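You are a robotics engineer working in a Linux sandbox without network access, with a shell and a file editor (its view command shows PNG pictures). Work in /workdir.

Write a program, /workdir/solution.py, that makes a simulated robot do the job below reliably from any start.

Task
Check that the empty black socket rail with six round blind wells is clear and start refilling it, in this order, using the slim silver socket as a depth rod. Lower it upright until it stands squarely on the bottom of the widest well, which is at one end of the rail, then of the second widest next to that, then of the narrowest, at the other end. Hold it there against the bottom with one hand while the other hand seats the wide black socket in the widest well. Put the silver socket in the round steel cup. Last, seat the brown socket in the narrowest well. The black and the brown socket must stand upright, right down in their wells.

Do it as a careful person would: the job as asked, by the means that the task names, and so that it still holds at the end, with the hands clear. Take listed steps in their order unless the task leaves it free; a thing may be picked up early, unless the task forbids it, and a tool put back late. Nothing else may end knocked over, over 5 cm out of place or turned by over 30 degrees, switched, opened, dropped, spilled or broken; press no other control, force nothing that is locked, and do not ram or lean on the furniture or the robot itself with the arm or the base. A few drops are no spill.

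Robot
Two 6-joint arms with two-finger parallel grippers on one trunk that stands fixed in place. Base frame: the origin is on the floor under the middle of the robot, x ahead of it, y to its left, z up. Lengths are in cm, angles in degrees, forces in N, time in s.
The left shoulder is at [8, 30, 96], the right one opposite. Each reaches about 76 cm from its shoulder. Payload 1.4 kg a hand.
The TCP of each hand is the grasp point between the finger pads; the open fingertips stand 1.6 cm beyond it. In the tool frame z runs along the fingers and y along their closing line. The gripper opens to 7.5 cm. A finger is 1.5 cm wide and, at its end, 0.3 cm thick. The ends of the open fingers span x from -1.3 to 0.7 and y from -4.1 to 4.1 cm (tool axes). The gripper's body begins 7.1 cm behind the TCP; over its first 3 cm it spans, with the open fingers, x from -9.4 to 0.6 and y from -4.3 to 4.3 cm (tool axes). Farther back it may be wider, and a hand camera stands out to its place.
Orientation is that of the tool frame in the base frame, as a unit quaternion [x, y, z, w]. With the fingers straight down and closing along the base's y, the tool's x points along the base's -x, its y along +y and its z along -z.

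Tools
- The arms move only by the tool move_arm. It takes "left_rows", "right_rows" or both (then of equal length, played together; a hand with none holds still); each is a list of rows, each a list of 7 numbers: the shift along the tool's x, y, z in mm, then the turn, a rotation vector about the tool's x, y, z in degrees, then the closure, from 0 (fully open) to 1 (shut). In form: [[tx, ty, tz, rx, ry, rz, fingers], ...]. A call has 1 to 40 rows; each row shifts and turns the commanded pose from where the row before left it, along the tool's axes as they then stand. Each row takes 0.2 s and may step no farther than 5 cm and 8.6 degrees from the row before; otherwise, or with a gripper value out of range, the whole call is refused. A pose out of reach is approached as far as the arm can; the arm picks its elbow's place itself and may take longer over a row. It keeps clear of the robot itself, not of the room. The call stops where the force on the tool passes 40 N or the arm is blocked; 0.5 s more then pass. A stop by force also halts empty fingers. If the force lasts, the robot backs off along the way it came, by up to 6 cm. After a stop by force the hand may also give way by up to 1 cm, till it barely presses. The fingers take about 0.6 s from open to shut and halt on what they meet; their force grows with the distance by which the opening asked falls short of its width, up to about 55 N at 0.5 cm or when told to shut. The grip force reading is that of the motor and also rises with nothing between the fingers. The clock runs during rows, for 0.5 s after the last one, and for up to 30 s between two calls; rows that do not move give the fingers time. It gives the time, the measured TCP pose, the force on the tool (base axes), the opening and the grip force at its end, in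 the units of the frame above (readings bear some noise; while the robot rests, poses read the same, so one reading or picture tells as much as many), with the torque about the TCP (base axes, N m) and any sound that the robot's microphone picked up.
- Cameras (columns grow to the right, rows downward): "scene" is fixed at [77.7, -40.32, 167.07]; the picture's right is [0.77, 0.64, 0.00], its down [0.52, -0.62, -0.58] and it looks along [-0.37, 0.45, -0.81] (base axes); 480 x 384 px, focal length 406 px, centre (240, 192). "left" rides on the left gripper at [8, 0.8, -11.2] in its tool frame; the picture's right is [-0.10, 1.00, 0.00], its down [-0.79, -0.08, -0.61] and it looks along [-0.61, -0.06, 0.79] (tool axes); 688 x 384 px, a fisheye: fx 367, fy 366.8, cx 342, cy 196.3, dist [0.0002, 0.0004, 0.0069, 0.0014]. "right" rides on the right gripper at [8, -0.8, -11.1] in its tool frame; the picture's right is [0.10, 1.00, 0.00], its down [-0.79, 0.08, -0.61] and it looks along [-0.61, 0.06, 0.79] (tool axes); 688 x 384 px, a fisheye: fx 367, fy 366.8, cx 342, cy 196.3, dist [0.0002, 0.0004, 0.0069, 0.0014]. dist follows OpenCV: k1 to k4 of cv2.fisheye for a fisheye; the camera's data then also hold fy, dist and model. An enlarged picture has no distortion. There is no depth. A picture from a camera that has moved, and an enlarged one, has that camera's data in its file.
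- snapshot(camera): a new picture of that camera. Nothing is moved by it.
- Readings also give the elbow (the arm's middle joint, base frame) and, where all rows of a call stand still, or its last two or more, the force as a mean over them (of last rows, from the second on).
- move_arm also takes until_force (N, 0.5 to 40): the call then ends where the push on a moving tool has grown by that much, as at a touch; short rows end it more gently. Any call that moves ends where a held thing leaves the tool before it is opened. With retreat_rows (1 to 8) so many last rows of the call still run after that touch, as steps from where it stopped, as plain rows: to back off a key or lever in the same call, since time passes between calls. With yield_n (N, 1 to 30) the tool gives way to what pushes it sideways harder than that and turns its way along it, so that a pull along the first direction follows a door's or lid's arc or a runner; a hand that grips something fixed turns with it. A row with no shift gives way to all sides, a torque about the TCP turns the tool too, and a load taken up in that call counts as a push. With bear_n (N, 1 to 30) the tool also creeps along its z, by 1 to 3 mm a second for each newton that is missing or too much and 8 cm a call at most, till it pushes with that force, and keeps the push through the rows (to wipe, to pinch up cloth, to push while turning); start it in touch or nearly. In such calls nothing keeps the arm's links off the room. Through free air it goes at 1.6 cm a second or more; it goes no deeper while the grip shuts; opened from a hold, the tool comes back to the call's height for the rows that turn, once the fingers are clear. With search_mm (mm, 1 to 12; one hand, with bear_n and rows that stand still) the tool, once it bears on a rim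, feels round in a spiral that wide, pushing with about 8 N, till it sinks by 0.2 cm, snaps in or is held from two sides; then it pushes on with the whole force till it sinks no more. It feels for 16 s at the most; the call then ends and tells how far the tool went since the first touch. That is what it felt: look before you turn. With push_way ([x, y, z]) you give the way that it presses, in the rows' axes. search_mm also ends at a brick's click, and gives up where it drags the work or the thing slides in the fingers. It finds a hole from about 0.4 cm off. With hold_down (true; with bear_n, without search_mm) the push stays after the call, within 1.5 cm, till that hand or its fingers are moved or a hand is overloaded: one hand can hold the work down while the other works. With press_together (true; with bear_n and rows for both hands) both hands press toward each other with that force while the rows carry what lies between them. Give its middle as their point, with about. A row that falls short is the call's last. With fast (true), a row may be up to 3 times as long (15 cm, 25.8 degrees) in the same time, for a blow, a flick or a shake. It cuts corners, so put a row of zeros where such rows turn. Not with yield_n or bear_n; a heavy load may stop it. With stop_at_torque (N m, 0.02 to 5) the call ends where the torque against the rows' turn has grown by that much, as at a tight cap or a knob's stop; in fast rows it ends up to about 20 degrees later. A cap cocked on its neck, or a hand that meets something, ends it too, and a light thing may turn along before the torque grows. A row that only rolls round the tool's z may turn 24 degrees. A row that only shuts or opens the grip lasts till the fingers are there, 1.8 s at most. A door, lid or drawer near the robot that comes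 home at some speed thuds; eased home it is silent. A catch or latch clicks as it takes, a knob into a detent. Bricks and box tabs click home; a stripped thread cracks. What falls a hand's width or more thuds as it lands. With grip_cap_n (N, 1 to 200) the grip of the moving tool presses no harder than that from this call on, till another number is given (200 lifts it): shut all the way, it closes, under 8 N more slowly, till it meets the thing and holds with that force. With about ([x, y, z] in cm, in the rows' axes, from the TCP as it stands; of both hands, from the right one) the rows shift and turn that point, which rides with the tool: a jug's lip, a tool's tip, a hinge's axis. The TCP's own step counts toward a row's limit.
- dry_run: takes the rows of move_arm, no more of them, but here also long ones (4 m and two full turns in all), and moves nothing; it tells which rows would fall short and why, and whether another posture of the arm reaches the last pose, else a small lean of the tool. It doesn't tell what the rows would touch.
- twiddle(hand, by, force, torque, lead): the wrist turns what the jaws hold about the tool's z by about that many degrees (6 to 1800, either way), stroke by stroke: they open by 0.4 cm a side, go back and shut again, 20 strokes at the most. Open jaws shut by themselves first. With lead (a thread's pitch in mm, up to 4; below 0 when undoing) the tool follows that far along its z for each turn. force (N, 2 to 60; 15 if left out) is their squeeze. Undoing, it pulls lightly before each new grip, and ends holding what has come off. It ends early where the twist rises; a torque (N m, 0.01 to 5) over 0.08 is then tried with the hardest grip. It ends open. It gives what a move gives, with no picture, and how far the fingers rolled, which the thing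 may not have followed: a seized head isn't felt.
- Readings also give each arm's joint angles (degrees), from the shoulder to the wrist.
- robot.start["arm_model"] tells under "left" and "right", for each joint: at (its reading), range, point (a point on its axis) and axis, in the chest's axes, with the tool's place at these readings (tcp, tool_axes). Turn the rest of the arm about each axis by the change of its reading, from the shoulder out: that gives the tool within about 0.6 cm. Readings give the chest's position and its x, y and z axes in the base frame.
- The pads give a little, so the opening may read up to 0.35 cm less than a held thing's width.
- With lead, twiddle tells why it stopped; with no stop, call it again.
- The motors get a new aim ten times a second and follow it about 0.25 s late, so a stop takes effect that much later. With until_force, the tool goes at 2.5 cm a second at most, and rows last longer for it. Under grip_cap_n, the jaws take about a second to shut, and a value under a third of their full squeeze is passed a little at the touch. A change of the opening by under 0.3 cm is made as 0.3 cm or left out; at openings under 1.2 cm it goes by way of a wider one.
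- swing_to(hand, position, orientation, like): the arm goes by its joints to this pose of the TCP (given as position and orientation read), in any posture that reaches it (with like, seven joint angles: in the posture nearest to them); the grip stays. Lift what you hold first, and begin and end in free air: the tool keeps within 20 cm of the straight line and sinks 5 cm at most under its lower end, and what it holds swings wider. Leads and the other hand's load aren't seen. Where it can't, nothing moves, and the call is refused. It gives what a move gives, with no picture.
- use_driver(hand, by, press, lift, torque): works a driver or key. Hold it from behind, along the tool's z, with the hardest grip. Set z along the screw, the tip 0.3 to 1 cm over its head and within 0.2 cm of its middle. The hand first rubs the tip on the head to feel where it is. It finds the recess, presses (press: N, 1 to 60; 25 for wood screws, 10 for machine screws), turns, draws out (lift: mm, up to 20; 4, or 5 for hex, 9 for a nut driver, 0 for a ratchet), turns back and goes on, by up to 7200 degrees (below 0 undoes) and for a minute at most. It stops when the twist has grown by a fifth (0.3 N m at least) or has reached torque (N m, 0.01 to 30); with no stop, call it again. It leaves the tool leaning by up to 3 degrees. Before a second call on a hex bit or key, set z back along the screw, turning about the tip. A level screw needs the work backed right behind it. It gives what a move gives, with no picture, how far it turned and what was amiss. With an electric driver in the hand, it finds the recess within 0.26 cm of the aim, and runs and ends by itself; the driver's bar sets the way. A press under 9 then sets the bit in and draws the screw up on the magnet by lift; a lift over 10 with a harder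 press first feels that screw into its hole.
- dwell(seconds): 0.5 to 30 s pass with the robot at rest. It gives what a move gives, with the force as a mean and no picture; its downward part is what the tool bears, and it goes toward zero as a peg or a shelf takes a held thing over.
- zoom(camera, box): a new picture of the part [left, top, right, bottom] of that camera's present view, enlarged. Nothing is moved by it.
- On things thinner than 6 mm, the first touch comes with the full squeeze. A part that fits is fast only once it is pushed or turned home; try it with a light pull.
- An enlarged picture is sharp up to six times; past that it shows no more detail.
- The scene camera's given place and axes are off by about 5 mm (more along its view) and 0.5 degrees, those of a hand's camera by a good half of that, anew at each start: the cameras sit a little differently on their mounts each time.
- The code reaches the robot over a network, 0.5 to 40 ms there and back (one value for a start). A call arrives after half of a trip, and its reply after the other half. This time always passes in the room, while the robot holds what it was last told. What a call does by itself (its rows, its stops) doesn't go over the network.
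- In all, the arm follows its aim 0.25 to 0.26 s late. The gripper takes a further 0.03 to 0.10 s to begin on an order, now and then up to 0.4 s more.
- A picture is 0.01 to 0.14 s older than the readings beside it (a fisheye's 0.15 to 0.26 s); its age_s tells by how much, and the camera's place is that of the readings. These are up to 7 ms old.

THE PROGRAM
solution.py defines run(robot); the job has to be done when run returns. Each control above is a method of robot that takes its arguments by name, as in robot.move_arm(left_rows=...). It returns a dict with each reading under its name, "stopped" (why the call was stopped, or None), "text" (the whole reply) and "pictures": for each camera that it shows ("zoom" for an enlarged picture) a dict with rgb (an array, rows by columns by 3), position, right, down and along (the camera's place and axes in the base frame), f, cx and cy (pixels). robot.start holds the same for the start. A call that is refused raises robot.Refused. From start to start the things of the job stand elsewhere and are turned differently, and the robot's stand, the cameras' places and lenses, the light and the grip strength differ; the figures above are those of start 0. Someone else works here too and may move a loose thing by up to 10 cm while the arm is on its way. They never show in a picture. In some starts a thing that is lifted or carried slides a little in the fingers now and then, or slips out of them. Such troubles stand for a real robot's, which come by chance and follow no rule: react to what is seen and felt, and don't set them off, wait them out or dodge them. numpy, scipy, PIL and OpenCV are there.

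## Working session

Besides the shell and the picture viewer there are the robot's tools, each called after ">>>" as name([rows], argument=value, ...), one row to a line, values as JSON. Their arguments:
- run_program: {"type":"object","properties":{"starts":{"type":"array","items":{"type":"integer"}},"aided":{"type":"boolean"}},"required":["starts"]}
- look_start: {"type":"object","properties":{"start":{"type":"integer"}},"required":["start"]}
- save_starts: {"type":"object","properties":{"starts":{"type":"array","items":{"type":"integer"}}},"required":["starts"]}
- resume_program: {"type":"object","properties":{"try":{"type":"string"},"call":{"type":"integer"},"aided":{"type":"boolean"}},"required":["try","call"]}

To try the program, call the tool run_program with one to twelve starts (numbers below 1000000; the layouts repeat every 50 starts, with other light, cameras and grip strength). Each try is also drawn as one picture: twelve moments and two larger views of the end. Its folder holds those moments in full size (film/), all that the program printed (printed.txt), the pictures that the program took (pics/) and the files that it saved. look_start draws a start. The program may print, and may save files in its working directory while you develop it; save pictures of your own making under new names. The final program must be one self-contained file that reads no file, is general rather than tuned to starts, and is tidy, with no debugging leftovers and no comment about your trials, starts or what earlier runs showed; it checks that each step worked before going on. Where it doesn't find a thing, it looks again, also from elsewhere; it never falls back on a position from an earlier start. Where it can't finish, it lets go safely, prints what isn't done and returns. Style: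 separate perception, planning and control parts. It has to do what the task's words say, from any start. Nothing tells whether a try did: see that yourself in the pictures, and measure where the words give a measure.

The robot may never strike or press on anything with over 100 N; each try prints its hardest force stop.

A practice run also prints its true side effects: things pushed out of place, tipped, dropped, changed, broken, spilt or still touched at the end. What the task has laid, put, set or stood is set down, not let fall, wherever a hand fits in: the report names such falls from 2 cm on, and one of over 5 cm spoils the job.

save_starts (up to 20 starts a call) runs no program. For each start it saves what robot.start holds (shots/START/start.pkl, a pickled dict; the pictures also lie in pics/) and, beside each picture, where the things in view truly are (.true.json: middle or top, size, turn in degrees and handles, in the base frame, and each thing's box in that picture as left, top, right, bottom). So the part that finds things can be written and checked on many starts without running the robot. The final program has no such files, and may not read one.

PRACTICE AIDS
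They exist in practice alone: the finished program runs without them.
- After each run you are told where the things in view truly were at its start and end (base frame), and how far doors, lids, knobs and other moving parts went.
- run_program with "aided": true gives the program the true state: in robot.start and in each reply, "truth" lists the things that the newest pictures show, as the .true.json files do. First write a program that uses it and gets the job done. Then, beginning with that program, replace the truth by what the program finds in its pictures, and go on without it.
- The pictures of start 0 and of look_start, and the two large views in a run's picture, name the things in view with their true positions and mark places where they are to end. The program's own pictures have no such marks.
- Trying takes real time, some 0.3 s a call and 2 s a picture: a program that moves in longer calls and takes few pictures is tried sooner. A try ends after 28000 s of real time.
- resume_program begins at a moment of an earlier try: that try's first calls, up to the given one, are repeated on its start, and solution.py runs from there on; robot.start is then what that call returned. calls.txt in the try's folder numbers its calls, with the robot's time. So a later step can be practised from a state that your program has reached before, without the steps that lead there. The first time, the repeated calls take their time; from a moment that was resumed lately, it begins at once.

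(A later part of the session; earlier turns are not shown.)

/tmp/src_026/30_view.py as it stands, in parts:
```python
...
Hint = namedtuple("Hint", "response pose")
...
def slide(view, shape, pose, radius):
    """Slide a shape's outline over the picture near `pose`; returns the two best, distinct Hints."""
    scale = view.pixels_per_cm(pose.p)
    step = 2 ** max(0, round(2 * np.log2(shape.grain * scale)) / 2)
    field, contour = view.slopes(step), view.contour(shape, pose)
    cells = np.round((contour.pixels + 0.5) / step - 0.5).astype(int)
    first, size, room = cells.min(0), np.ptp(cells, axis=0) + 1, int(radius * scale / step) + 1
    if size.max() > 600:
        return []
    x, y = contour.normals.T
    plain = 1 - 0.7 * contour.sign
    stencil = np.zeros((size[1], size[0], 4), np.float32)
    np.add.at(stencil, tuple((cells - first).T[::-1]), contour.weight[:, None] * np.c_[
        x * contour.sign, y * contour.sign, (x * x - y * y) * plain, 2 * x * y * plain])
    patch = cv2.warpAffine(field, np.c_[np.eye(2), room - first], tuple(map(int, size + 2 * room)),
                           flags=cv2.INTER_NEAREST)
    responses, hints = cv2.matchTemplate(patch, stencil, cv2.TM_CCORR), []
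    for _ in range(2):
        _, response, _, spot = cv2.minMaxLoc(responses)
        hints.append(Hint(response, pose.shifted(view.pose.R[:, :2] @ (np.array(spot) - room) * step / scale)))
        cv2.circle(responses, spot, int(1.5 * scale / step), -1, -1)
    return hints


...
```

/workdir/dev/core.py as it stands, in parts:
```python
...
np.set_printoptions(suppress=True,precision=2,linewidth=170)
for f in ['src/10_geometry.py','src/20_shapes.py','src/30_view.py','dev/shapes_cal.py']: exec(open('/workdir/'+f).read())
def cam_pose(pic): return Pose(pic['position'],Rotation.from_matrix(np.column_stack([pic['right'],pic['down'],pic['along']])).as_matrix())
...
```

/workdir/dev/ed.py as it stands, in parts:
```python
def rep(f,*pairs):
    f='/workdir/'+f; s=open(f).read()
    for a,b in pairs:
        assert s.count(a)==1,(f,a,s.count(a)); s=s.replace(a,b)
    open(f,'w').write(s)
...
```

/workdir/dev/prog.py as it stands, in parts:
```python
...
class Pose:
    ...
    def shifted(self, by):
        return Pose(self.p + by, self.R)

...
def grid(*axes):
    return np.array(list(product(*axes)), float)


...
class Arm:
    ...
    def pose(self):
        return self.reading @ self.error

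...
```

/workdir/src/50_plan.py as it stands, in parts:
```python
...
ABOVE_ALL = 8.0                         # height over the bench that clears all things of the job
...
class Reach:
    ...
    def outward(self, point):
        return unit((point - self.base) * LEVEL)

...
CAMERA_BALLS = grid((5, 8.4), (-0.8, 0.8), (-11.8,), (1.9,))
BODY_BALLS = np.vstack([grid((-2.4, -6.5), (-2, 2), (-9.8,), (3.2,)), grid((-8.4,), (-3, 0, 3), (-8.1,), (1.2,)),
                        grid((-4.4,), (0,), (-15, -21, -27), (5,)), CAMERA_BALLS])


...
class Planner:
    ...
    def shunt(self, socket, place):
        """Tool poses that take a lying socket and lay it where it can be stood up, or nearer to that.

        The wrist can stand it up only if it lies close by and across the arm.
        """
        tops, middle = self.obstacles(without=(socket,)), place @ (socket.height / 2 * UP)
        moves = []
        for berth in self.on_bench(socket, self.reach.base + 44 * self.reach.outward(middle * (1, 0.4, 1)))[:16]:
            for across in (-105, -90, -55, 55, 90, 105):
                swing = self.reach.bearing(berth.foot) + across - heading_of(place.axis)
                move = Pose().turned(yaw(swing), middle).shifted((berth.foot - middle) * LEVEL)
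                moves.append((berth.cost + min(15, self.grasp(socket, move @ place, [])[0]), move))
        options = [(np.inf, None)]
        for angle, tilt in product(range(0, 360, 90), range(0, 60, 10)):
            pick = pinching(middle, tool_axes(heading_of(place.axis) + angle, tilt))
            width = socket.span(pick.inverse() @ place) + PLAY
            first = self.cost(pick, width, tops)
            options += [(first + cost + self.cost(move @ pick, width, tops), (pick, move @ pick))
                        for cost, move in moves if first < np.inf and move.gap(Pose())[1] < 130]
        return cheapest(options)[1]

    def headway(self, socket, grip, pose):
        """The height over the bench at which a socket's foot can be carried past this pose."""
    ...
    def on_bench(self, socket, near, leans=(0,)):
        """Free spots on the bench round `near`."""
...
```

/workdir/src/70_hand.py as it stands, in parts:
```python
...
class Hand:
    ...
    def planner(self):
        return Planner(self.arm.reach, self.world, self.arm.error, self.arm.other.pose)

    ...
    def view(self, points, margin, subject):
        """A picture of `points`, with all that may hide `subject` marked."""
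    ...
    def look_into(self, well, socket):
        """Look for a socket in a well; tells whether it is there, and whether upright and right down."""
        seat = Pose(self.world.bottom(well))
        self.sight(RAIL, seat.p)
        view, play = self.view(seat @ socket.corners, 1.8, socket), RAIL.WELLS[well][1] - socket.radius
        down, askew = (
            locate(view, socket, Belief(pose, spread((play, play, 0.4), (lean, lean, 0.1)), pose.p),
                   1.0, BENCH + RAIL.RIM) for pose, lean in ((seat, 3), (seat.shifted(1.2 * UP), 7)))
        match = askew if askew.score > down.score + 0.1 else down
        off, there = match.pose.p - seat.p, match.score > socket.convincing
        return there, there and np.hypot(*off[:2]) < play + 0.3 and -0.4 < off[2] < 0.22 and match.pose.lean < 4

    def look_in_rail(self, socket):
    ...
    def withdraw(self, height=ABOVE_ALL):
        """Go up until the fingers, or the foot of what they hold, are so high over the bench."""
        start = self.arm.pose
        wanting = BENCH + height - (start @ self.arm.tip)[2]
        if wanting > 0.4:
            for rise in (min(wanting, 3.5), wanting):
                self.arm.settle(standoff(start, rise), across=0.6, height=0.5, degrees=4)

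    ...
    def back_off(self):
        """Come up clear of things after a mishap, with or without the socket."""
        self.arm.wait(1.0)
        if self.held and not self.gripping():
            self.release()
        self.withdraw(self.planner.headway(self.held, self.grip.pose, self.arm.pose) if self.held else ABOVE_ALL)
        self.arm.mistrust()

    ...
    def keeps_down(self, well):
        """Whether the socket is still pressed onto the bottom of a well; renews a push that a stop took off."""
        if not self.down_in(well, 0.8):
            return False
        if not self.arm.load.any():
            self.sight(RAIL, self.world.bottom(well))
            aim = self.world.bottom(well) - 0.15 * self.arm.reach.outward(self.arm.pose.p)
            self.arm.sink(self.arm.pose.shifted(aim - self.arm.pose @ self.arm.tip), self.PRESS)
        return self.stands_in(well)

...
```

```bash
cd /workdir && python3 - <<'E'
import sys; sys.path.insert(0,'dev')
from ed import *
rep('src/30_view.py',
('''        hints.append(Hint(response, pose.shifted(view.pose.R[:, :2] @ (np.array(spot) - room) * step / scale)))
''','''        shift = view.pose.R[:, :2] @ (np.array(spot) - room) * step / scale
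        hints.append(Hint(response, pose.shifted(shift)))
'''))
rep('src/50_plan.py',
('''BODY_BALLS = np.vstack([grid((-2.4, -6.5), (-2, 2), (-9.8,), (3.2,)), grid((-8.4,), (-3, 0, 3), (-8.1,), (1.2,)),
''','''BODY_BALLS = np.vstack([grid((-2.4, -6.5), (-2, 2), (-9.8,), (3.2,)),
                        grid((-8.4,), (-3, 0, 3), (-8.1,), (1.2,)),
'''),
('''        moves = []
        for berth in self.on_bench(socket, self.reach.base + 44 * self.reach.outward(middle * (1, 0.4, 1)))[:16]:
''','''        close_by, moves = self.reach.base + 44 * self.reach.outward(middle * (1, 0.4, 1)), []
        for berth in self.on_bench(socket, close_by)[:16]:
'''))
rep('src/70_hand.py',
('''        return there, there and np.hypot(*off[:2]) < play + 0.3 and -0.4 < off[2] < 0.22 and match.pose.lean < 4
''','''        home = np.hypot(*off[:2]) < play + 0.3 and -0.4 < off[2] < 0.22 and match.pose.lean < 4
        return there, there and home
'''),
('''        self.withdraw(self.planner.headway(self.held, self.grip.pose, self.arm.pose) if self.held else ABOVE_ALL)
''','''        height = self.planner.headway(self.held, self.grip.pose, self.arm.pose) if self.held else ABOVE_ALL
        self.withdraw(height)
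'''),
('''"""Whether the socket is still pressed onto the bottom of a well; renews a push that a stop took off."""''',
'''"""Whether the socket is still pressed onto a well's bottom; renews a push that a stop took off."""'''))
E
dev/build.sh; awk 'length>110{print FILENAME": "FNR": "length}' src/*.py
```

```text
1595 dev/prog.py
```

>>> run_program(starts=[157,158,165,166,168,169,170,171,172,173,174,175], aided=true)

```text
start 157: the program ran to its end; ended at 423 s after 341 calls; force stops 0; side effects: none; picture: runs/029_start157/film.png
truly, at the start (base frame, cm): deep socket middle [49.0, 13.0, 88.5], turned 86.0 degrees; 21 mm well of the 14 to 21 mm rail top [67.0, 11.9, 86.4], turned -120.0 degrees; 19 mm well of the 14 to 21 mm rail top [65.2, 8.8, 86.4], turned -120.0 degrees; 14 mm well of the 14 to 21 mm rail top [58.8, -2.3, 86.4], turned -120.0 degrees; impact socket middle [47.9, 30.6, 87.5], turned 5.0 degrees; steel parts cup middle [79.9, -18.4, 88.5], turned -176.0 degrees; wrench socket middle [46.9, -8.8, 88.0], turned 97.0 degrees; angle iron middle [44.5, -31.3, 87.5], turned -90.0 degrees; box of staples middle [46.5, 41.0, 87.7], turned -80.0 degrees; tape measure middle [58.9, -41.8, 89.5], turned -50.0 degrees; wire wheel eye shield middle [48.4, 49.5, 107.3], turned to -0.0 degrees (shut 0.0, open 70.0); wire wheel middle [58.0, 49.5, 98.5], turned to 0.0 degrees (shut 0.0, open 360.0); grinder switch middle [51.1, 61.0, 89.6], turned to -0.0 degrees (shut 0.0, open 50.0); socket rail middle [63.0, 5.0, 87.1], turned -120.0 degrees
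truly, at the end (base frame, cm): deep socket middle [77.1, -18.6, 88.9], turned 61.0 degrees; 21 mm well of the 14 to 21 mm rail top [67.1, 12.0, 86.4], turned -120.0 degrees; 19 mm well of the 14 to 21 mm rail top [65.3, 8.8, 86.4], turned -120.0 degrees; 14 mm well of the 14 to 21 mm rail top [58.9, -2.3, 86.4], turned -120.0 degrees; impact socket middle [66.9, 12.0, 87.9], turned -14.0 degrees; steel parts cup middle [79.8, -18.2, 88.5], turned -178.0 degrees; wrench socket middle [59.0, -2.3, 88.4], turned 98.0 degrees; angle iron middle [44.5, -31.3, 87.5], turned -90.0 degrees; box of staples middle [46.5, 41.0, 87.7], turned -80.0 degrees; wire wheel eye shield middle [48.4, 49.5, 107.3], turned to -0.0 degrees (shut 0.0, open 70.0); tape measure middle [58.9, -41.8, 89.5], turned -50.0 degrees; wire wheel middle [58.0, 49.5, 98.5], turned to 0.0 degrees (shut 0.0, open 360.0); grinder switch middle [51.1, 61.0, 89.6], turned to -0.0 degrees (shut 0.0, open 50.0)
truly, parts that move: wire wheel eye shield turns from 0 (shut) to 70 (open) degrees: -0 at the start, -0 to -0 on the way, -0 at the end; wire wheel turns from 0 (shut) to 360 (open) degrees: 0 at the start, 0 to 0 on the way, 0 at the end; grinder switch turns from 0 (shut) to 50 (open) degrees: -0 at the start, -0 to -0 on the way, -0 at the end
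263 Mishap: the silver socket is not where it was.

start 158: the program ran to its end; ended at 431 s after 358 calls; force stops 0; side effects: none; picture: runs/029_start158/film.png
truly, at the start (base frame, cm): deep socket middle [46.2, -1.1, 88.5], turned 115.0 degrees; 21 mm well of the 14 to 21 mm rail top [67.0, 6.9, 86.4], turned -120.0 degrees; 19 mm well of the 14 to 21 mm rail top [65.2, 3.8, 86.4], turned -120.0 degrees; 14 mm well of the 14 to 21 mm rail top [58.8, -7.3, 86.4], turned -120.0 degrees; impact socket middle [55.4, 15.8, 87.5], turned 115.0 degrees; steel parts cup middle [78.0, -21.4, 88.5], turned 70.0 degrees; wrench socket middle [51.9, -27.3, 88.0], turned -74.0 degrees; angle iron middle [44.5, -36.3, 87.5], turned -90.0 degrees; box of staples middle [47.1, 36.1, 87.7], turned -79.0 degrees; wire wheel eye shield middle [48.4, 44.5, 107.3], turned to -0.0 degrees (shut 0.0, open 70.0); wire wheel middle [58.0, 44.5, 98.5], turned to 0.0 degrees (shut 0.0, open 360.0); tape measure middle [58.9, -46.8, 89.5], turned -50.0 degrees; grinder switch middle [51.1, 56.0, 89.6], turned to -0.0 degrees (shut 0.0, open 50.0); socket rail middle [63.0, 0.0, 87.1], turned -120.0 degrees
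truly, at the end (base frame, cm): deep socket middle [75.7, -21.7, 88.8], turned 82.0 degrees; 21 mm well of the 14 to 21 mm rail top [67.0, 6.9, 86.4], turned -120.0 degrees; 19 mm well of the 14 to 21 mm rail top [65.1, 3.7, 86.4], turned -120.0 degrees; 14 mm well of the 14 to 21 mm rail top [58.7, -7.4, 86.4], turned -120.0 degrees; impact socket middle [66.9, 7.1, 87.9], turned 97.0 degrees; steel parts cup middle [78.0, -21.4, 88.5], turned 70.0 degrees; wrench socket middle [58.6, -7.4, 88.4], turned -53.0 degrees; angle iron middle [44.5, -36.3, 87.5], turned -90.0 degrees; wire wheel eye shield middle [48.4, 44.5, 107.3], turned to -0.0 degrees (shut 0.0, open 70.0); box of staples middle [47.1, 36.1, 87.7], turned -79.0 degrees; wire wheel middle [58.0, 44.5, 98.5], turned to 0.0 degrees (shut 0.0, open 360.0); tape measure middle [58.9, -46.8, 89.5], turned -50.0 degrees; grinder switch middle [51.1, 56.0, 89.6], turned to -0.0 degrees (shut 0.0, open 50.0)
truly, parts that move: wire wheel eye shield turns from 0 (shut) to 70 (open) degrees: -0 at the start, -0 to -0 on the way, -0 at the end; wire wheel turns from 0 (shut) to 360 (open) degrees: 0 at the start, 0 to 0 on the way, 0 at the end; grinder switch turns from 0 (shut) to 50 (open) degrees: -0 at the start, -0 to -0 on the way, -0 at the end

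start 165: the program ran to its end; ended at 384 s after 335 calls; force stops 0; side effects: none; picture: runs/029_start165/film.png
truly, at the start (base frame, cm): deep socket middle [53.0, 12.4, 88.5], turned 47.0 degrees; 21 mm well of the 14 to 21 mm rail top [62.0, 6.9, 86.4], turned -120.0 degrees; 19 mm well of the 14 to 21 mm rail top [60.2, 3.8, 86.4], turned -120.0 degrees; 14 mm well of the 14 to 21 mm rail top [53.8, -7.3, 86.4], turned -120.0 degrees; impact socket middle [43.5, 16.2, 87.5], turned -10.0 degrees; steel parts cup middle [66.5, -20.5, 88.5], turned -148.0 degrees; wrench socket middle [42.8, -12.2, 88.0], turned -168.0 degrees; angle iron middle [39.5, -36.3, 87.5], turned -90.0 degrees; box of staples middle [41.5, 36.0, 87.7], turned -80.0 degrees; wire wheel eye shield middle [43.4, 44.5, 107.3], turned to -0.0 degrees (shut 0.0, open 70.0); wire wheel middle [53.0, 44.5, 98.5], turned to 0.0 degrees (shut 0.0, open 360.0); tape measure middle [53.9, -46.8, 89.5], turned -50.0 degrees; grinder switch middle [46.1, 56.0, 89.6], turned to -0.0 degrees (shut 0.0, open 50.0); socket rail middle [58.0, 0.0, 87.1], turned -120.0 degrees; grinding wheel middle [53.0, 67.5, 98.5], turned to 0.0 degrees (shut 0.0, open 360.0)
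truly, at the end (base frame, cm): deep socket middle [66.1, -20.9, 88.8], turned 16.0 degrees; 21 mm well of the 14 to 21 mm rail top [60.5, 7.4, 86.4], turned -115.0 degrees; 19 mm well of the 14 to 21 mm rail top [58.9, 4.2, 86.4], turned -115.0 degrees; 14 mm well of the 14 to 21 mm rail top [53.4, -7.4, 86.4], turned -115.0 degrees; impact socket middle [60.6, 7.3, 87.9], turned -9.0 degrees; steel parts cup middle [66.5, -20.5, 88.5], turned -148.0 degrees; wrench socket middle [53.3, -7.5, 88.4], turned -168.0 degrees; angle iron middle [39.5, -36.3, 87.5], turned -90.0 degrees; wire wheel eye shield middle [43.4, 44.5, 107.3], turned to -0.0 degrees (shut 0.0, open 70.0); box of staples middle [41.5, 36.0, 87.7], turned -80.0 degrees; wire wheel middle [53.0, 44.5, 98.5], turned to 0.0 degrees (shut 0.0, open 360.0); tape measure middle [53.9, -46.8, 89.5], turned -50.0 degrees; grinder switch middle [46.1, 56.0, 89.6], turned to -0.0 degrees (shut 0.0, open 50.0); socket rail middle [57.0, 0.2, 87.1], turned -115.0 degrees
truly, parts that move: wire wheel eye shield turns from 0 (shut) to 70 (open) degrees: -0 at the start, -0 to -0 on the way, -0 at the end; wire wheel turns from 0 (shut) to 360 (open) degrees: 0 at the start, 0 to 0 on the way, 0 at the end; grinder switch turns from 0 (shut) to 50 (open) degrees: -0 at the start, -0 to -0 on the way, -0 at the end; grinding wheel turns from 0 (shut) to 360 (open) degrees: 0 at the start, 0 to 0 on the way, 0 at the end

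start 166: the program ran to its end; ended at 440 s after 373 calls; force stops 0; side effects: none; picture: runs/029_start166/film.png
truly, at the start (base frame, cm): deep socket middle [43.7, 6.9, 88.5], turned 130.0 degrees; 21 mm well of the 14 to 21 mm rail top [62.0, 16.9, 86.4], turned -120.0 degrees; 19 mm well of the 14 to 21 mm rail top [60.2, 13.8, 86.4], turned -120.0 degrees; 14 mm well of the 14 to 21 mm rail top [53.8, 2.7, 86.4], turned -120.0 degrees; impact socket middle [39.9, 20.9, 87.5], turned -161.0 degrees; steel parts cup middle [63.6, -18.2, 88.5], turned 49.0 degrees; wrench socket middle [61.4, -6.6, 88.0], turned 57.0 degrees; angle iron middle [39.5, -26.3, 87.5], turned -90.0 degrees; box of staples middle [41.5, 46.0, 87.7], turned -80.0 degrees; tape measure middle [53.9, -36.8, 89.5], turned -50.0 degrees; socket rail middle [58.0, 10.0, 87.1], turned -120.0 degrees; wire wheel middle [53.0, 54.5, 98.5], turned to 0.0 degrees (shut 0.0, open 360.0); wire wheel eye shield middle [43.4, 54.5, 107.3], turned to -0.0 degrees (shut 0.0, open 70.0); grinder switch middle [46.1, 66.0, 89.6], turned to -0.0 degrees (shut 0.0, open 50.0); bench grinder cord middle [80.1, 46.2, 90.0]
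truly, at the end (base frame, cm): deep socket middle [63.7, -18.2, 88.8], turned 87.0 degrees; 21 mm well of the 14 to 21 mm rail top [62.1, 16.9, 86.4], turned -120.0 degrees; 19 mm well of the 14 to 21 mm rail top [60.3, 13.7, 86.4], turned -120.0 degrees; 14 mm well of the 14 to 21 mm rail top [53.8, 2.7, 86.4], turned -120.0 degrees; impact socket middle [62.3, 16.9, 87.9], turned -157.0 degrees; steel parts cup middle [63.6, -18.2, 88.5], turned 49.0 degrees; wrench socket middle [53.9, 2.8, 88.4], turned 68.0 degrees; angle iron middle [39.5, -26.3, 87.5], turned -90.0 degrees; box of staples middle [41.5, 46.0, 87.7], turned -80.0 degrees; wire wheel eye shield middle [43.4, 54.5, 107.3], turned to -0.0 degrees (shut 0.0, open 70.0); tape measure middle [53.9, -36.8, 89.5], turned -50.0 degrees; wire wheel middle [53.0, 54.5, 98.5], turned to 0.0 degrees (shut 0.0, open 360.0); socket rail middle [58.1, 10.0, 87.1], turned -120.0 degrees; grinder switch middle [46.1, 66.0, 89.6], turned to -0.0 degrees (shut 0.0, open 50.0)
truly, parts that move: wire wheel turns from 0 (shut) to 360 (open) degrees: 0 at the start, 0 to 0 on the way, 0 at the end; wire wheel eye shield turns from 0 (shut) to 70 (open) degrees: -0 at the start, -0 to -0 on the way, -0 at the end; grinder switch turns from 0 (shut) to 50 (open) degrees: -0 at the start, -0 to -0 on the way, -0 at the end
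194 Mishap: the black socket is not where it was.

start 168: the program ran to its end; ended at 381 s after 334 calls; force stops 0; side effects: none; picture: runs/029_start168/film.png
truly, at the start (base frame, cm): deep socket middle [40.4, 7.6, 88.5], turned -58.0 degrees; 21 mm well of the 14 to 21 mm rail top [62.0, 6.9, 86.4], turned -120.0 degrees; 19 mm well of the 14 to 21 mm rail top [60.2, 3.8, 86.4], turned -120.0 degrees; 14 mm well of the 14 to 21 mm rail top [53.8, -7.3, 86.4], turned -120.0 degrees; impact socket middle [60.9, 18.7, 87.5], turned -82.0 degrees; steel parts cup middle [62.2, -28.2, 88.5], turned 101.0 degrees; wrench socket middle [44.1, -7.9, 88.0], turned -107.0 degrees; angle iron middle [39.5, -36.3, 87.5], turned -90.0 degrees; box of staples middle [41.5, 36.0, 87.7], turned -80.0 degrees; wire wheel eye shield middle [43.4, 44.5, 107.3], turned to -0.0 degrees (shut 0.0, open 70.0); wire wheel middle [53.0, 44.5, 98.5], turned to 0.0 degrees (shut 0.0, open 360.0); tape measure middle [53.9, -46.8, 89.5], turned -50.0 degrees; grinder switch middle [46.1, 56.0, 89.6], turned to -0.0 degrees (shut 0.0, open 50.0); socket rail middle [58.0, 0.0, 87.1], turned -120.0 degrees; grinding wheel middle [53.0, 67.5, 98.5], turned to 0.0 degrees (shut 0.0, open 360.0)
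truly, at the end (base frame, cm): deep socket middle [62.1, -28.2, 88.8], turned -103.0 degrees; 21 mm well of the 14 to 21 mm rail top [62.0, 7.0, 86.4], turned -120.0 degrees; 19 mm well of the 14 to 21 mm rail top [60.2, 3.9, 86.4], turned -120.0 degrees; 14 mm well of the 14 to 21 mm rail top [53.8, -7.3, 86.4], turned -120.0 degrees; impact socket middle [61.9, 7.1, 87.9], turned -93.0 degrees; steel parts cup middle [62.2, -28.2, 88.5], turned 101.0 degrees; wrench socket middle [53.5, -7.2, 88.4], turned -113.0 degrees; angle iron middle [39.5, -36.3, 87.5], turned -90.0 degrees; wire wheel eye shield middle [43.4, 44.5, 107.3], turned to -0.0 degrees (shut 0.0, open 70.0); box of staples middle [41.5, 36.0, 87.7], turned -80.0 degrees; wire wheel middle [53.0, 44.5, 98.5], turned to 0.0 degrees (shut 0.0, open 360.0); tape measure middle [53.9, -46.8, 89.5], turned -50.0 degrees; grinder switch middle [46.1, 56.0, 89.6], turned to -0.0 degrees (shut 0.0, open 50.0); socket rail middle [58.0, 0.1, 87.1], turned -120.0 degrees
truly, parts that move: wire wheel eye shield turns from 0 (shut) to 70 (open) degrees: -0 at the start, -0 to -0 on the way, -0 at the end; wire wheel turns from 0 (shut) to 360 (open) degrees: 0 at the start, 0 to 0 on the way, 0 at the end; grinder switch turns from 0 (shut) to 50 (open) degrees: -0 at the start, -0 to -0 on the way, -0 at the end; grinding wheel turns from 0 (shut) to 360 (open) degrees: 0 at the start, 0 to 0 on the way, 0 at the end; grinding wheel eye shield turns from 0 (shut) to 70 (open) degrees: -0 at the start, -0 to -0 on the way, -0 at the end

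start 169: the program ran to its end; ended at 460 s after 385 calls; force stops 0; side effects: none; picture: runs/029_start169/film.png
truly, at the start (base frame, cm): deep socket middle [47.4, 3.4, 88.5], turned 156.0 degrees; 21 mm well of the 14 to 21 mm rail top [67.0, 6.9, 86.4], turned -120.0 degrees; 19 mm well of the 14 to 21 mm rail top [65.2, 3.8, 86.4], turned -120.0 degrees; 14 mm well of the 14 to 21 mm rail top [58.8, -7.3, 86.4], turned -120.0 degrees; impact socket middle [68.2, 16.5, 87.5], turned -162.0 degrees; steel parts cup middle [72.0, -18.5, 88.5], turned -168.0 degrees; wrench socket middle [51.5, -22.8, 88.0], turned 53.0 degrees; angle iron middle [44.5, -36.3, 87.5], turned -90.0 degrees; box of staples middle [46.5, 36.0, 87.7], turned -80.0 degrees; wire wheel eye shield middle [48.4, 44.5, 107.3], turned to -0.0 degrees (shut 0.0, open 70.0); tape measure middle [58.9, -46.8, 89.5], turned -50.0 degrees; wire wheel middle [58.0, 44.5, 98.5], turned to 0.0 degrees (shut 0.0, open 360.0); grinder switch middle [51.1, 56.0, 89.6], turned to -0.0 degrees (shut 0.0, open 50.0); socket rail middle [63.0, 0.0, 87.1], turned -120.0 degrees; grinding wheel eye shield middle [48.4, 67.5, 107.3], turned to -0.0 degrees (shut 0.0, open 70.0); grinding wheel middle [58.0, 67.5, 98.5], turned to 0.0 degrees (shut 0.0, open 360.0)
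truly, at the end (base frame, cm): deep socket middle [71.9, -18.8, 88.8], turned 119.0 degrees; 21 mm well of the 14 to 21 mm rail top [67.2, 6.5, 86.4], turned -121.0 degrees; 19 mm well of the 14 to 21 mm rail top [65.3, 3.4, 86.4], turned -121.0 degrees; 14 mm well of the 14 to 21 mm rail top [58.7, -7.6, 86.4], turned -121.0 degrees; impact socket middle [67.4, 6.5, 87.9], turned 174.0 degrees; steel parts cup middle [72.0, -18.5, 88.5], turned -168.0 degrees; wrench socket middle [58.6, -7.7, 88.4], turned 65.0 degrees; angle iron middle [44.5, -36.3, 87.5], turned -90.0 degrees; box of staples middle [46.5, 36.0, 87.7], turned -80.0 degrees; wire wheel eye shield middle [48.4, 44.5, 107.3], turned to -0.0 degrees (shut 0.0, open 70.0); wire wheel middle [58.0, 44.5, 98.5], turned to 0.0 degrees (shut 0.0, open 360.0); tape measure middle [58.9, -46.8, 89.5], turned -50.0 degrees; grinder switch middle [51.1, 56.0, 89.6], turned to -0.0 degrees (shut 0.0, open 50.0); grinding wheel eye shield middle [48.4, 67.5, 107.3], turned to -0.0 degrees (shut 0.0, open 70.0)
truly, parts that move: wire wheel eye shield turns from 0 (shut) to 70 (open) degrees: -0 at the start, -0 to -0 on the way, -0 at the end; wire wheel turns from 0 (shut) to 360 (open) degrees: 0 at the start, 0 to 0 on the way, 0 at the end; grinder switch turns from 0 (shut) to 50 (open) degrees: -0 at the start, -0 to -0 on the way, -0 at the end; grinding wheel eye shield turns from 0 (shut) to 70 (open) degrees: -0 at the start, -0 to -0 on the way, -0 at the end; grinding wheel turns from 0 (shut) to 360 (open) degrees: 0 at the start, 0 to 0 on the way, 0 at the end
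192 Mishap: the black socket is not where it was.

start 170: the program ran to its end; ended at 390 s after 330 calls; force stops 0; side effects: none; picture: runs/029_start170/film.png
truly, at the start (base frame, cm): deep socket middle [52.0, 3.3, 88.5], turned -19.0 degrees; 21 mm well of the 14 to 21 mm rail top [67.0, 11.9, 86.4], turned -120.0 degrees; 19 mm well of the 14 to 21 mm rail top [65.2, 8.8, 86.4], turned -120.0 degrees; 14 mm well of the 14 to 21 mm rail top [58.8, -2.3, 86.4], turned -120.0 degrees; impact socket middle [66.2, 22.7, 87.5], turned -38.0 degrees; steel parts cup middle [59.5, -25.2, 88.5], turned -113.0 degrees; wrench socket middle [49.9, -17.1, 88.0], turned -131.0 degrees; angle iron middle [44.5, -31.3, 87.5], turned -90.0 degrees; box of staples middle [46.5, 41.0, 87.7], turned -80.0 degrees; tape measure middle [58.9, -41.8, 89.5], turned -50.0 degrees; wire wheel eye shield middle [48.4, 49.5, 107.3], turned to -0.0 degrees (shut 0.0, open 70.0); wire wheel middle [58.0, 49.5, 98.5], turned to 0.0 degrees (shut 0.0, open 360.0); grinder switch middle [51.1, 61.0, 89.6], turned to -0.0 degrees (shut 0.0, open 50.0); socket rail middle [63.0, 5.0, 87.1], turned -120.0 degrees
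truly, at the end (base frame, cm): deep socket middle [59.6, -25.3, 88.8], turned -50.0 degrees; 21 mm well of the 14 to 21 mm rail top [67.0, 11.9, 86.4], turned -120.0 degrees; 19 mm well of the 14 to 21 mm rail top [65.2, 8.7, 86.4], turned -120.0 degrees; 14 mm well of the 14 to 21 mm rail top [58.8, -2.4, 86.4], turned -120.0 degrees; impact socket middle [67.0, 12.1, 87.9], turned -48.0 degrees; steel parts cup middle [59.5, -25.2, 88.5], turned -113.0 degrees; wrench socket middle [58.7, -2.3, 88.4], turned -119.0 degrees; angle iron middle [44.5, -31.3, 87.5], turned -90.0 degrees; box of staples middle [46.5, 41.0, 87.7], turned -80.0 degrees; wire wheel eye shield middle [48.4, 49.5, 107.3], turned to -0.0 degrees (shut 0.0, open 70.0); tape measure middle [58.9, -41.8, 89.5], turned -50.0 degrees; wire wheel middle [58.0, 49.5, 98.5], turned to 0.0 degrees (shut 0.0, open 360.0); grinder switch middle [51.1, 61.0, 89.6], turned to -0.0 degrees (shut 0.0, open 50.0)
truly, parts that move: wire wheel eye shield turns from 0 (shut) to 70 (open) degrees: -0 at the start, -0 to -0 on the way, -0 at the end; wire wheel turns from 0 (shut) to 360 (open) degrees: 0 at the start, 0 to 0 on the way, 0 at the end; grinder switch turns from 0 (shut) to 50 (open) degrees: -0 at the start, -0 to -0 on the way, -0 at the end

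start 171: the program ran to its end; ended at 391 s after 337 calls; force stops 0; side effects: none; picture: runs/029_start171/film.png
truly, at the start (base frame, cm): deep socket middle [40.3, -2.4, 88.5], turned 123.0 degrees; 21 mm well of the 14 to 21 mm rail top [62.0, 6.9, 86.4], turned -120.0 degrees; 19 mm well of the 14 to 21 mm rail top [60.2, 3.8, 86.4], turned -120.0 degrees; 14 mm well of the 14 to 21 mm rail top [53.8, -7.3, 86.4], turned -120.0 degrees; impact socket middle [52.3, 13.1, 87.5], turned -111.0 degrees; steel parts cup middle [67.0, -29.5, 88.5], turned -17.0 degrees; wrench socket middle [46.8, -18.6, 88.0], turned 85.0 degrees; angle iron middle [39.5, -36.3, 87.5], turned -90.0 degrees; box of staples middle [41.5, 36.0, 87.7], turned -80.0 degrees; wire wheel eye shield middle [43.4, 44.5, 107.3], turned to -0.0 degrees (shut 0.0, open 70.0); wire wheel middle [53.0, 44.5, 98.5], turned to 0.0 degrees (shut 0.0, open 360.0); tape measure middle [53.9, -46.8, 89.5], turned -50.0 degrees; grinder switch middle [46.1, 56.0, 89.6], turned to -0.0 degrees (shut 0.0, open 50.0); socket rail middle [58.0, 0.0, 87.1], turned -120.0 degrees
truly, at the end (base frame, cm): deep socket middle [67.6, -29.5, 88.8], turned 102.0 degrees; 21 mm well of the 14 to 21 mm rail top [61.9, 6.8, 86.4], turned -120.0 degrees; 19 mm well of the 14 to 21 mm rail top [60.1, 3.7, 86.4], turned -120.0 degrees; 14 mm well of the 14 to 21 mm rail top [53.7, -7.5, 86.4], turned -120.0 degrees; impact socket middle [61.8, 7.0, 87.9], turned -117.0 degrees; steel parts cup middle [67.0, -29.5, 88.5], turned -17.0 degrees; wrench socket middle [53.5, -7.5, 88.4], turned 96.0 degrees; angle iron middle [39.5, -36.3, 87.5], turned -90.0 degrees; wire wheel eye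 shield middle [43.4, 44.5, 107.3], turned to -0.0 degrees (shut 0.0, open 70.0); box of staples middle [41.5, 36.0, 87.7], turned -80.0 degrees; wire wheel middle [53.0, 44.5, 98.5], turned to 0.0 degrees (shut 0.0, open 360.0); tape measure middle [53.9, -46.8, 89.5], turned -50.0 degrees; grinder switch middle [46.1, 56.0, 89.6], turned to -0.0 degrees (shut 0.0, open 50.0); socket rail middle [57.9, -0.1, 87.1], turned -120.0 degrees
truly, parts that move: wire wheel eye shield turns from 0 (shut) to 70 (open) degrees: -0 at the start, -0 to -0 on the way, -0 at the end; wire wheel turns from 0 (shut) to 360 (open) degrees: 0 at the start, 0 to 0 on the way, 0 at the end; grinder switch turns from 0 (shut) to 50 (open) degrees: -0 at the start, -0 to -0 on the way, -0 at the end

start 172: the program ran to its end; ended at 427 s after 359 calls; force stops 0; side effects: none; picture: runs/029_start172/film.png
truly, at the start (base frame, cm): deep socket middle [46.4, 15.6, 88.5], turned 46.0 degrees; 21 mm well of the 14 to 21 mm rail top [62.0, 11.9, 86.4], turned -120.0 degrees; 19 mm well of the 14 to 21 mm rail top [60.2, 8.8, 86.4], turned -120.0 degrees; 14 mm well of the 14 to 21 mm rail top [53.8, -2.3, 86.4], turned -120.0 degrees; impact socket middle [40.3, 19.5, 87.5], turned 154.0 degrees; steel parts cup middle [60.6, -14.0, 88.5], turned 146.0 degrees; wrench socket middle [47.8, 3.7, 88.0], turned 118.0 degrees; angle iron middle [39.5, -31.3, 87.5], turned -90.0 degrees; box of staples middle [41.5, 41.0, 87.7], turned -80.0 degrees; wire wheel middle [53.0, 49.5, 98.5], turned to 0.0 degrees (shut 0.0, open 360.0); tape measure middle [53.9, -41.8, 89.5], turned -50.0 degrees; socket rail middle [58.0, 5.0, 87.1], turned -120.0 degrees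; grinder switch middle [46.1, 61.0, 89.6], turned to -0.0 degrees (shut 0.0, open 50.0); bench grinder cord middle [80.1, 41.2, 90.0]
truly, at the end (base frame, cm): deep socket middle [60.9, -13.8, 88.8], turned 16.0 degrees; 21 mm well of the 14 to 21 mm rail top [62.1, 12.0, 86.4], turned -122.0 degrees; 19 mm well of the 14 to 21 mm rail top [60.2, 8.9, 86.4], turned -122.0 degrees; 14 mm well of the 14 to 21 mm rail top [53.4, -2.0, 86.4], turned -122.0 degrees; impact socket middle [62.2, 12.1, 87.9], turned 149.0 degrees; steel parts cup middle [60.6, -14.0, 88.5], turned 146.0 degrees; wrench socket middle [53.6, -2.1, 88.4], turned 110.0 degrees; angle iron middle [39.5, -31.3, 87.5], turned -90.0 degrees; box of staples middle [41.5, 41.0, 87.7], turned -80.0 degrees; wire wheel eye shield middle [43.4, 49.5, 107.3], turned to -0.0 degrees (shut 0.0, open 70.0); tape measure middle [53.9, -41.8, 89.5], turned -50.0 degrees; wire wheel middle [53.0, 49.5, 98.5], turned to 0.0 degrees (shut 0.0, open 360.0); grinder switch middle [46.1, 61.0, 89.6], turned to -0.0 degrees (shut 0.0, open 50.0); socket rail middle [57.9, 5.2, 87.1], turned -122.0 degrees
truly, parts that move: wire wheel turns from 0 (shut) to 360 (open) degrees: 0 at the start, 0 to 0 on the way, 0 at the end; grinder switch turns from 0 (shut) to 50 (open) degrees: -0 at the start, -0 to -0 on the way, -0 at the end; grinding wheel turns from 0 (shut) to 360 (open) degrees: 0 at the start, 0 to 0 on the way, 0 at the end; wire wheel eye shield turns from 0 (shut) to 70 (open) degrees: -0 at the start, -0 to -0 on the way, -0 at the end
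282 Mishap: the brown socket is not where it was.

start 173: the program ran to its end; ended at 414 s after 345 calls; force stops 0; side effects: none; picture: runs/029_start173/film.png
truly, at the start (base frame, cm): deep socket middle [45.5, 0.7, 88.5], turned 171.0 degrees; 21 mm well of the 14 to 21 mm rail top [67.0, 6.9, 86.4], turned -120.0 degrees; 19 mm well of the 14 to 21 mm rail top [65.2, 3.8, 86.4], turned -120.0 degrees; 14 mm well of the 14 to 21 mm rail top [58.8, -7.3, 86.4], turned -120.0 degrees; impact socket middle [43.4, 23.4, 87.5], turned 79.0 degrees; steel parts cup middle [71.2, -19.1, 88.5], turned 48.0 degrees; wrench socket middle [49.1, -10.1, 88.0], turned -97.0 degrees; angle iron middle [44.5, -36.3, 87.5], turned -90.0 degrees; box of staples middle [46.5, 36.0, 87.7], turned -80.0 degrees; wire wheel eye shield middle [48.4, 44.5, 107.3], turned to -0.0 degrees (shut 0.0, open 70.0); wire wheel middle [58.0, 44.5, 98.5], turned to 0.0 degrees (shut 0.0, open 360.0); tape measure middle [58.9, -46.8, 89.5], turned -50.0 degrees; grinder switch middle [51.1, 56.0, 89.6], turned to -0.0 degrees (shut 0.0, open 50.0); socket rail middle [63.0, 0.0, 87.1], turned -120.0 degrees; grinding wheel eye shield middle [48.4, 67.5, 107.3], turned to -0.0 degrees (shut 0.0, open 70.0); grinding wheel middle [58.0, 67.5, 98.5], turned to 0.0 degrees (shut 0.0, open 360.0)
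truly, at the end (base frame, cm): deep socket middle [71.1, -19.5, 88.8], turned 153.0 degrees; 21 mm well of the 14 to 21 mm rail top [67.1, 6.6, 86.4], turned -121.0 degrees; 19 mm well of the 14 to 21 mm rail top [65.2, 3.5, 86.4], turned -121.0 degrees; 14 mm well of the 14 to 21 mm rail top [58.6, -7.5, 86.4], turned -121.0 degrees; impact socket middle [67.3, 6.6, 87.9], turned 60.0 degrees; steel parts cup middle [71.2, -19.1, 88.5], turned 48.0 degrees; wrench socket middle [58.7, -7.4, 88.4], turned -99.0 degrees; box of staples middle [46.5, 36.0, 87.7], turned -80.0 degrees; wire wheel eye shield middle [48.4, 44.5, 107.3], turned to -0.0 degrees (shut 0.0, open 70.0); angle iron middle [44.5, -36.3, 87.5], turned -90.0 degrees; wire wheel middle [58.0, 44.5, 98.5], turned to 0.0 degrees (shut 0.0, open 360.0); grinder switch middle [51.1, 56.0, 89.6], turned to -0.0 degrees (shut 0.0, open 50.0); tape measure middle [58.9, -46.8, 89.5], turned -50.0 degrees; grinding wheel eye shield middle [48.4, 67.5, 107.3], turned to -0.0 degrees (shut 0.0, open 70.0)
truly, parts that move: wire wheel eye shield turns from 0 (shut) to 70 (open) degrees: -0 at the start, -0 to -0 on the way, -0 at the end; wire wheel turns from 0 (shut) to 360 (open) degrees: 0 at the start, 0 to 0 on the way, 0 at the end; grinder switch turns from 0 (shut) to 50 (open) degrees: -0 at the start, -0 to -0 on the way, -0 at the end; grinding wheel eye shield turns from 0 (shut) to 70 (open) degrees: -0 at the start, -0 to -0 on the way, -0 at the end; grinding wheel turns from 0 (shut) to 360 (open) degrees: 0 at the start, 0 to 0 on the way, 0 at the end

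start 174: the program ran to its end; ended at 382 s after 319 calls; force stops 0; side effects: none; picture: runs/029_start174/film.png
truly, at the start (base frame, cm): deep socket middle [43.3, -1.8, 88.5], turned 33.0 degrees; 21 mm well of the 14 to 21 mm rail top [67.0, 11.9, 86.4], turned -120.0 degrees; 19 mm well of the 14 to 21 mm rail top [65.2, 8.8, 86.4], turned -120.0 degrees; 14 mm well of the 14 to 21 mm rail top [58.8, -2.3, 86.4], turned -120.0 degrees; impact socket middle [49.9, 23.2, 87.5], turned 88.0 degrees; steel parts cup middle [71.6, -19.5, 88.5], turned 152.0 degrees; wrench socket middle [65.7, -8.7, 88.0], turned 34.0 degrees; angle iron middle [44.5, -31.3, 87.5], turned -90.0 degrees; box of staples middle [46.5, 41.0, 87.7], turned -80.0 degrees; tape measure middle [58.9, -41.8, 89.5], turned -50.0 degrees; wire wheel eye shield middle [48.4, 49.5, 107.3], turned to -0.0 degrees (shut 0.0, open 70.0); wire wheel middle [58.0, 49.5, 98.5], turned to 0.0 degrees (shut 0.0, open 360.0); grinder switch middle [51.1, 61.0, 89.6], turned to -0.0 degrees (shut 0.0, open 50.0); socket rail middle [63.0, 5.0, 87.1], turned -120.0 degrees
truly, at the end (base frame, cm): deep socket middle [71.9, -19.6, 88.8], turned 8.0 degrees; 21 mm well of the 14 to 21 mm rail top [67.1, 11.9, 86.4], turned -120.0 degrees; 19 mm well of the 14 to 21 mm rail top [65.3, 8.7, 86.4], turned -120.0 degrees; 14 mm well of the 14 to 21 mm rail top [58.8, -2.4, 86.4], turned -120.0 degrees; impact socket middle [67.1, 11.7, 87.9], turned 80.0 degrees; steel parts cup middle [71.6, -19.5, 88.5], turned 153.0 degrees; wrench socket middle [58.8, -2.3, 88.4], turned 42.0 degrees; angle iron middle [44.5, -31.3, 87.5], turned -90.0 degrees; box of staples middle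 [46.5, 41.0, 87.7], turned -80.0 degrees; wire wheel eye shield middle [48.4, 49.5, 107.3], turned to -0.0 degrees (shut 0.0, open 70.0); wire wheel middle [58.0, 49.5, 98.5], turned to 0.0 degrees (shut 0.0, open 360.0); tape measure middle [58.9, -41.8, 89.5], turned -50.0 degrees; grinder switch middle [51.1, 61.0, 89.6], turned to -0.0 degrees (shut 0.0, open 50.0)
truly, parts that move: wire wheel eye shield turns from 0 (shut) to 70 (open) degrees: -0 at the start, -0 to -0 on the way, -0 at the end; wire wheel turns from 0 (shut) to 360 (open) degrees: 0 at the start, 0 to 0 on the way, 0 at the end; grinder switch turns from 0 (shut) to 50 (open) degrees: -0 at the start, -0 to -0 on the way, -0 at the end

start 175: the program ran to its end; ended at 370 s after 324 calls; force stops 0; side effects: none; picture: runs/029_start175/film.png
truly, at the start (base frame, cm): deep socket middle [40.1, 4.6, 88.5], turned -165.0 degrees; 21 mm well of the 14 to 21 mm rail top [57.0, 11.9, 86.4], turned -120.0 degrees; 19 mm well of the 14 to 21 mm rail top [55.2, 8.8, 86.4], turned -120.0 degrees; 14 mm well of the 14 to 21 mm rail top [48.8, -2.3, 86.4], turned -120.0 degrees; impact socket middle [34.4, 21.3, 87.5], turned 49.0 degrees; steel parts cup middle [59.2, -20.0, 88.5], turned -54.0 degrees; wrench socket middle [45.0, -20.7, 88.0], turned -18.0 degrees; angle iron middle [34.5, -31.3, 87.5], turned -90.0 degrees; box of staples middle [36.5, 41.0, 87.7], turned -80.0 degrees; tape measure middle [48.9, -41.8, 89.5], turned -50.0 degrees; wire wheel middle [48.0, 49.5, 98.5], turned to 0.0 degrees (shut 0.0, open 360.0); socket rail middle [53.0, 5.0, 87.1], turned -120.0 degrees; ratchet strap middle [76.4, -31.9, 89.5], turned -60.0 degrees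; bench grinder cord middle [75.1, 41.2, 90.0]; club hammer middle [70.3, -46.9, 87.9], turned 177.0 degrees
truly, at the end (base frame, cm): deep socket middle [59.0, -20.1, 88.8], turned 158.0 degrees; 21 mm well of the 14 to 21 mm rail top [56.9, 11.9, 86.4], turned -120.0 degrees; 19 mm well of the 14 to 21 mm rail top [55.1, 8.7, 86.4], turned -120.0 degrees; 14 mm well of the 14 to 21 mm rail top [48.7, -2.4, 86.4], turned -120.0 degrees; impact socket middle [56.9, 11.9, 87.9], turned 48.0 degrees; steel parts cup middle [59.2, -20.0, 88.5], turned -53.0 degrees; wrench socket middle [48.8, -2.5, 88.4], turned 0.0 degrees; angle iron middle [34.5, -31.3, 87.5], turned -90.0 degrees; box of staples middle [36.5, 41.0, 87.7], turned -80.0 degrees; tape measure middle [48.9, -41.8, 89.5], turned -50.0 degrees; wire wheel middle [48.0, 49.5, 98.5], turned to 0.0 degrees (shut 0.0, open 360.0); socket rail middle [53.0, 4.9, 87.1], turned -120.0 degrees
truly, parts that move: wire wheel turns from 0 (shut) to 360 (open) degrees: 0 at the start, 0 to 0 on the way, 0 at the end
```

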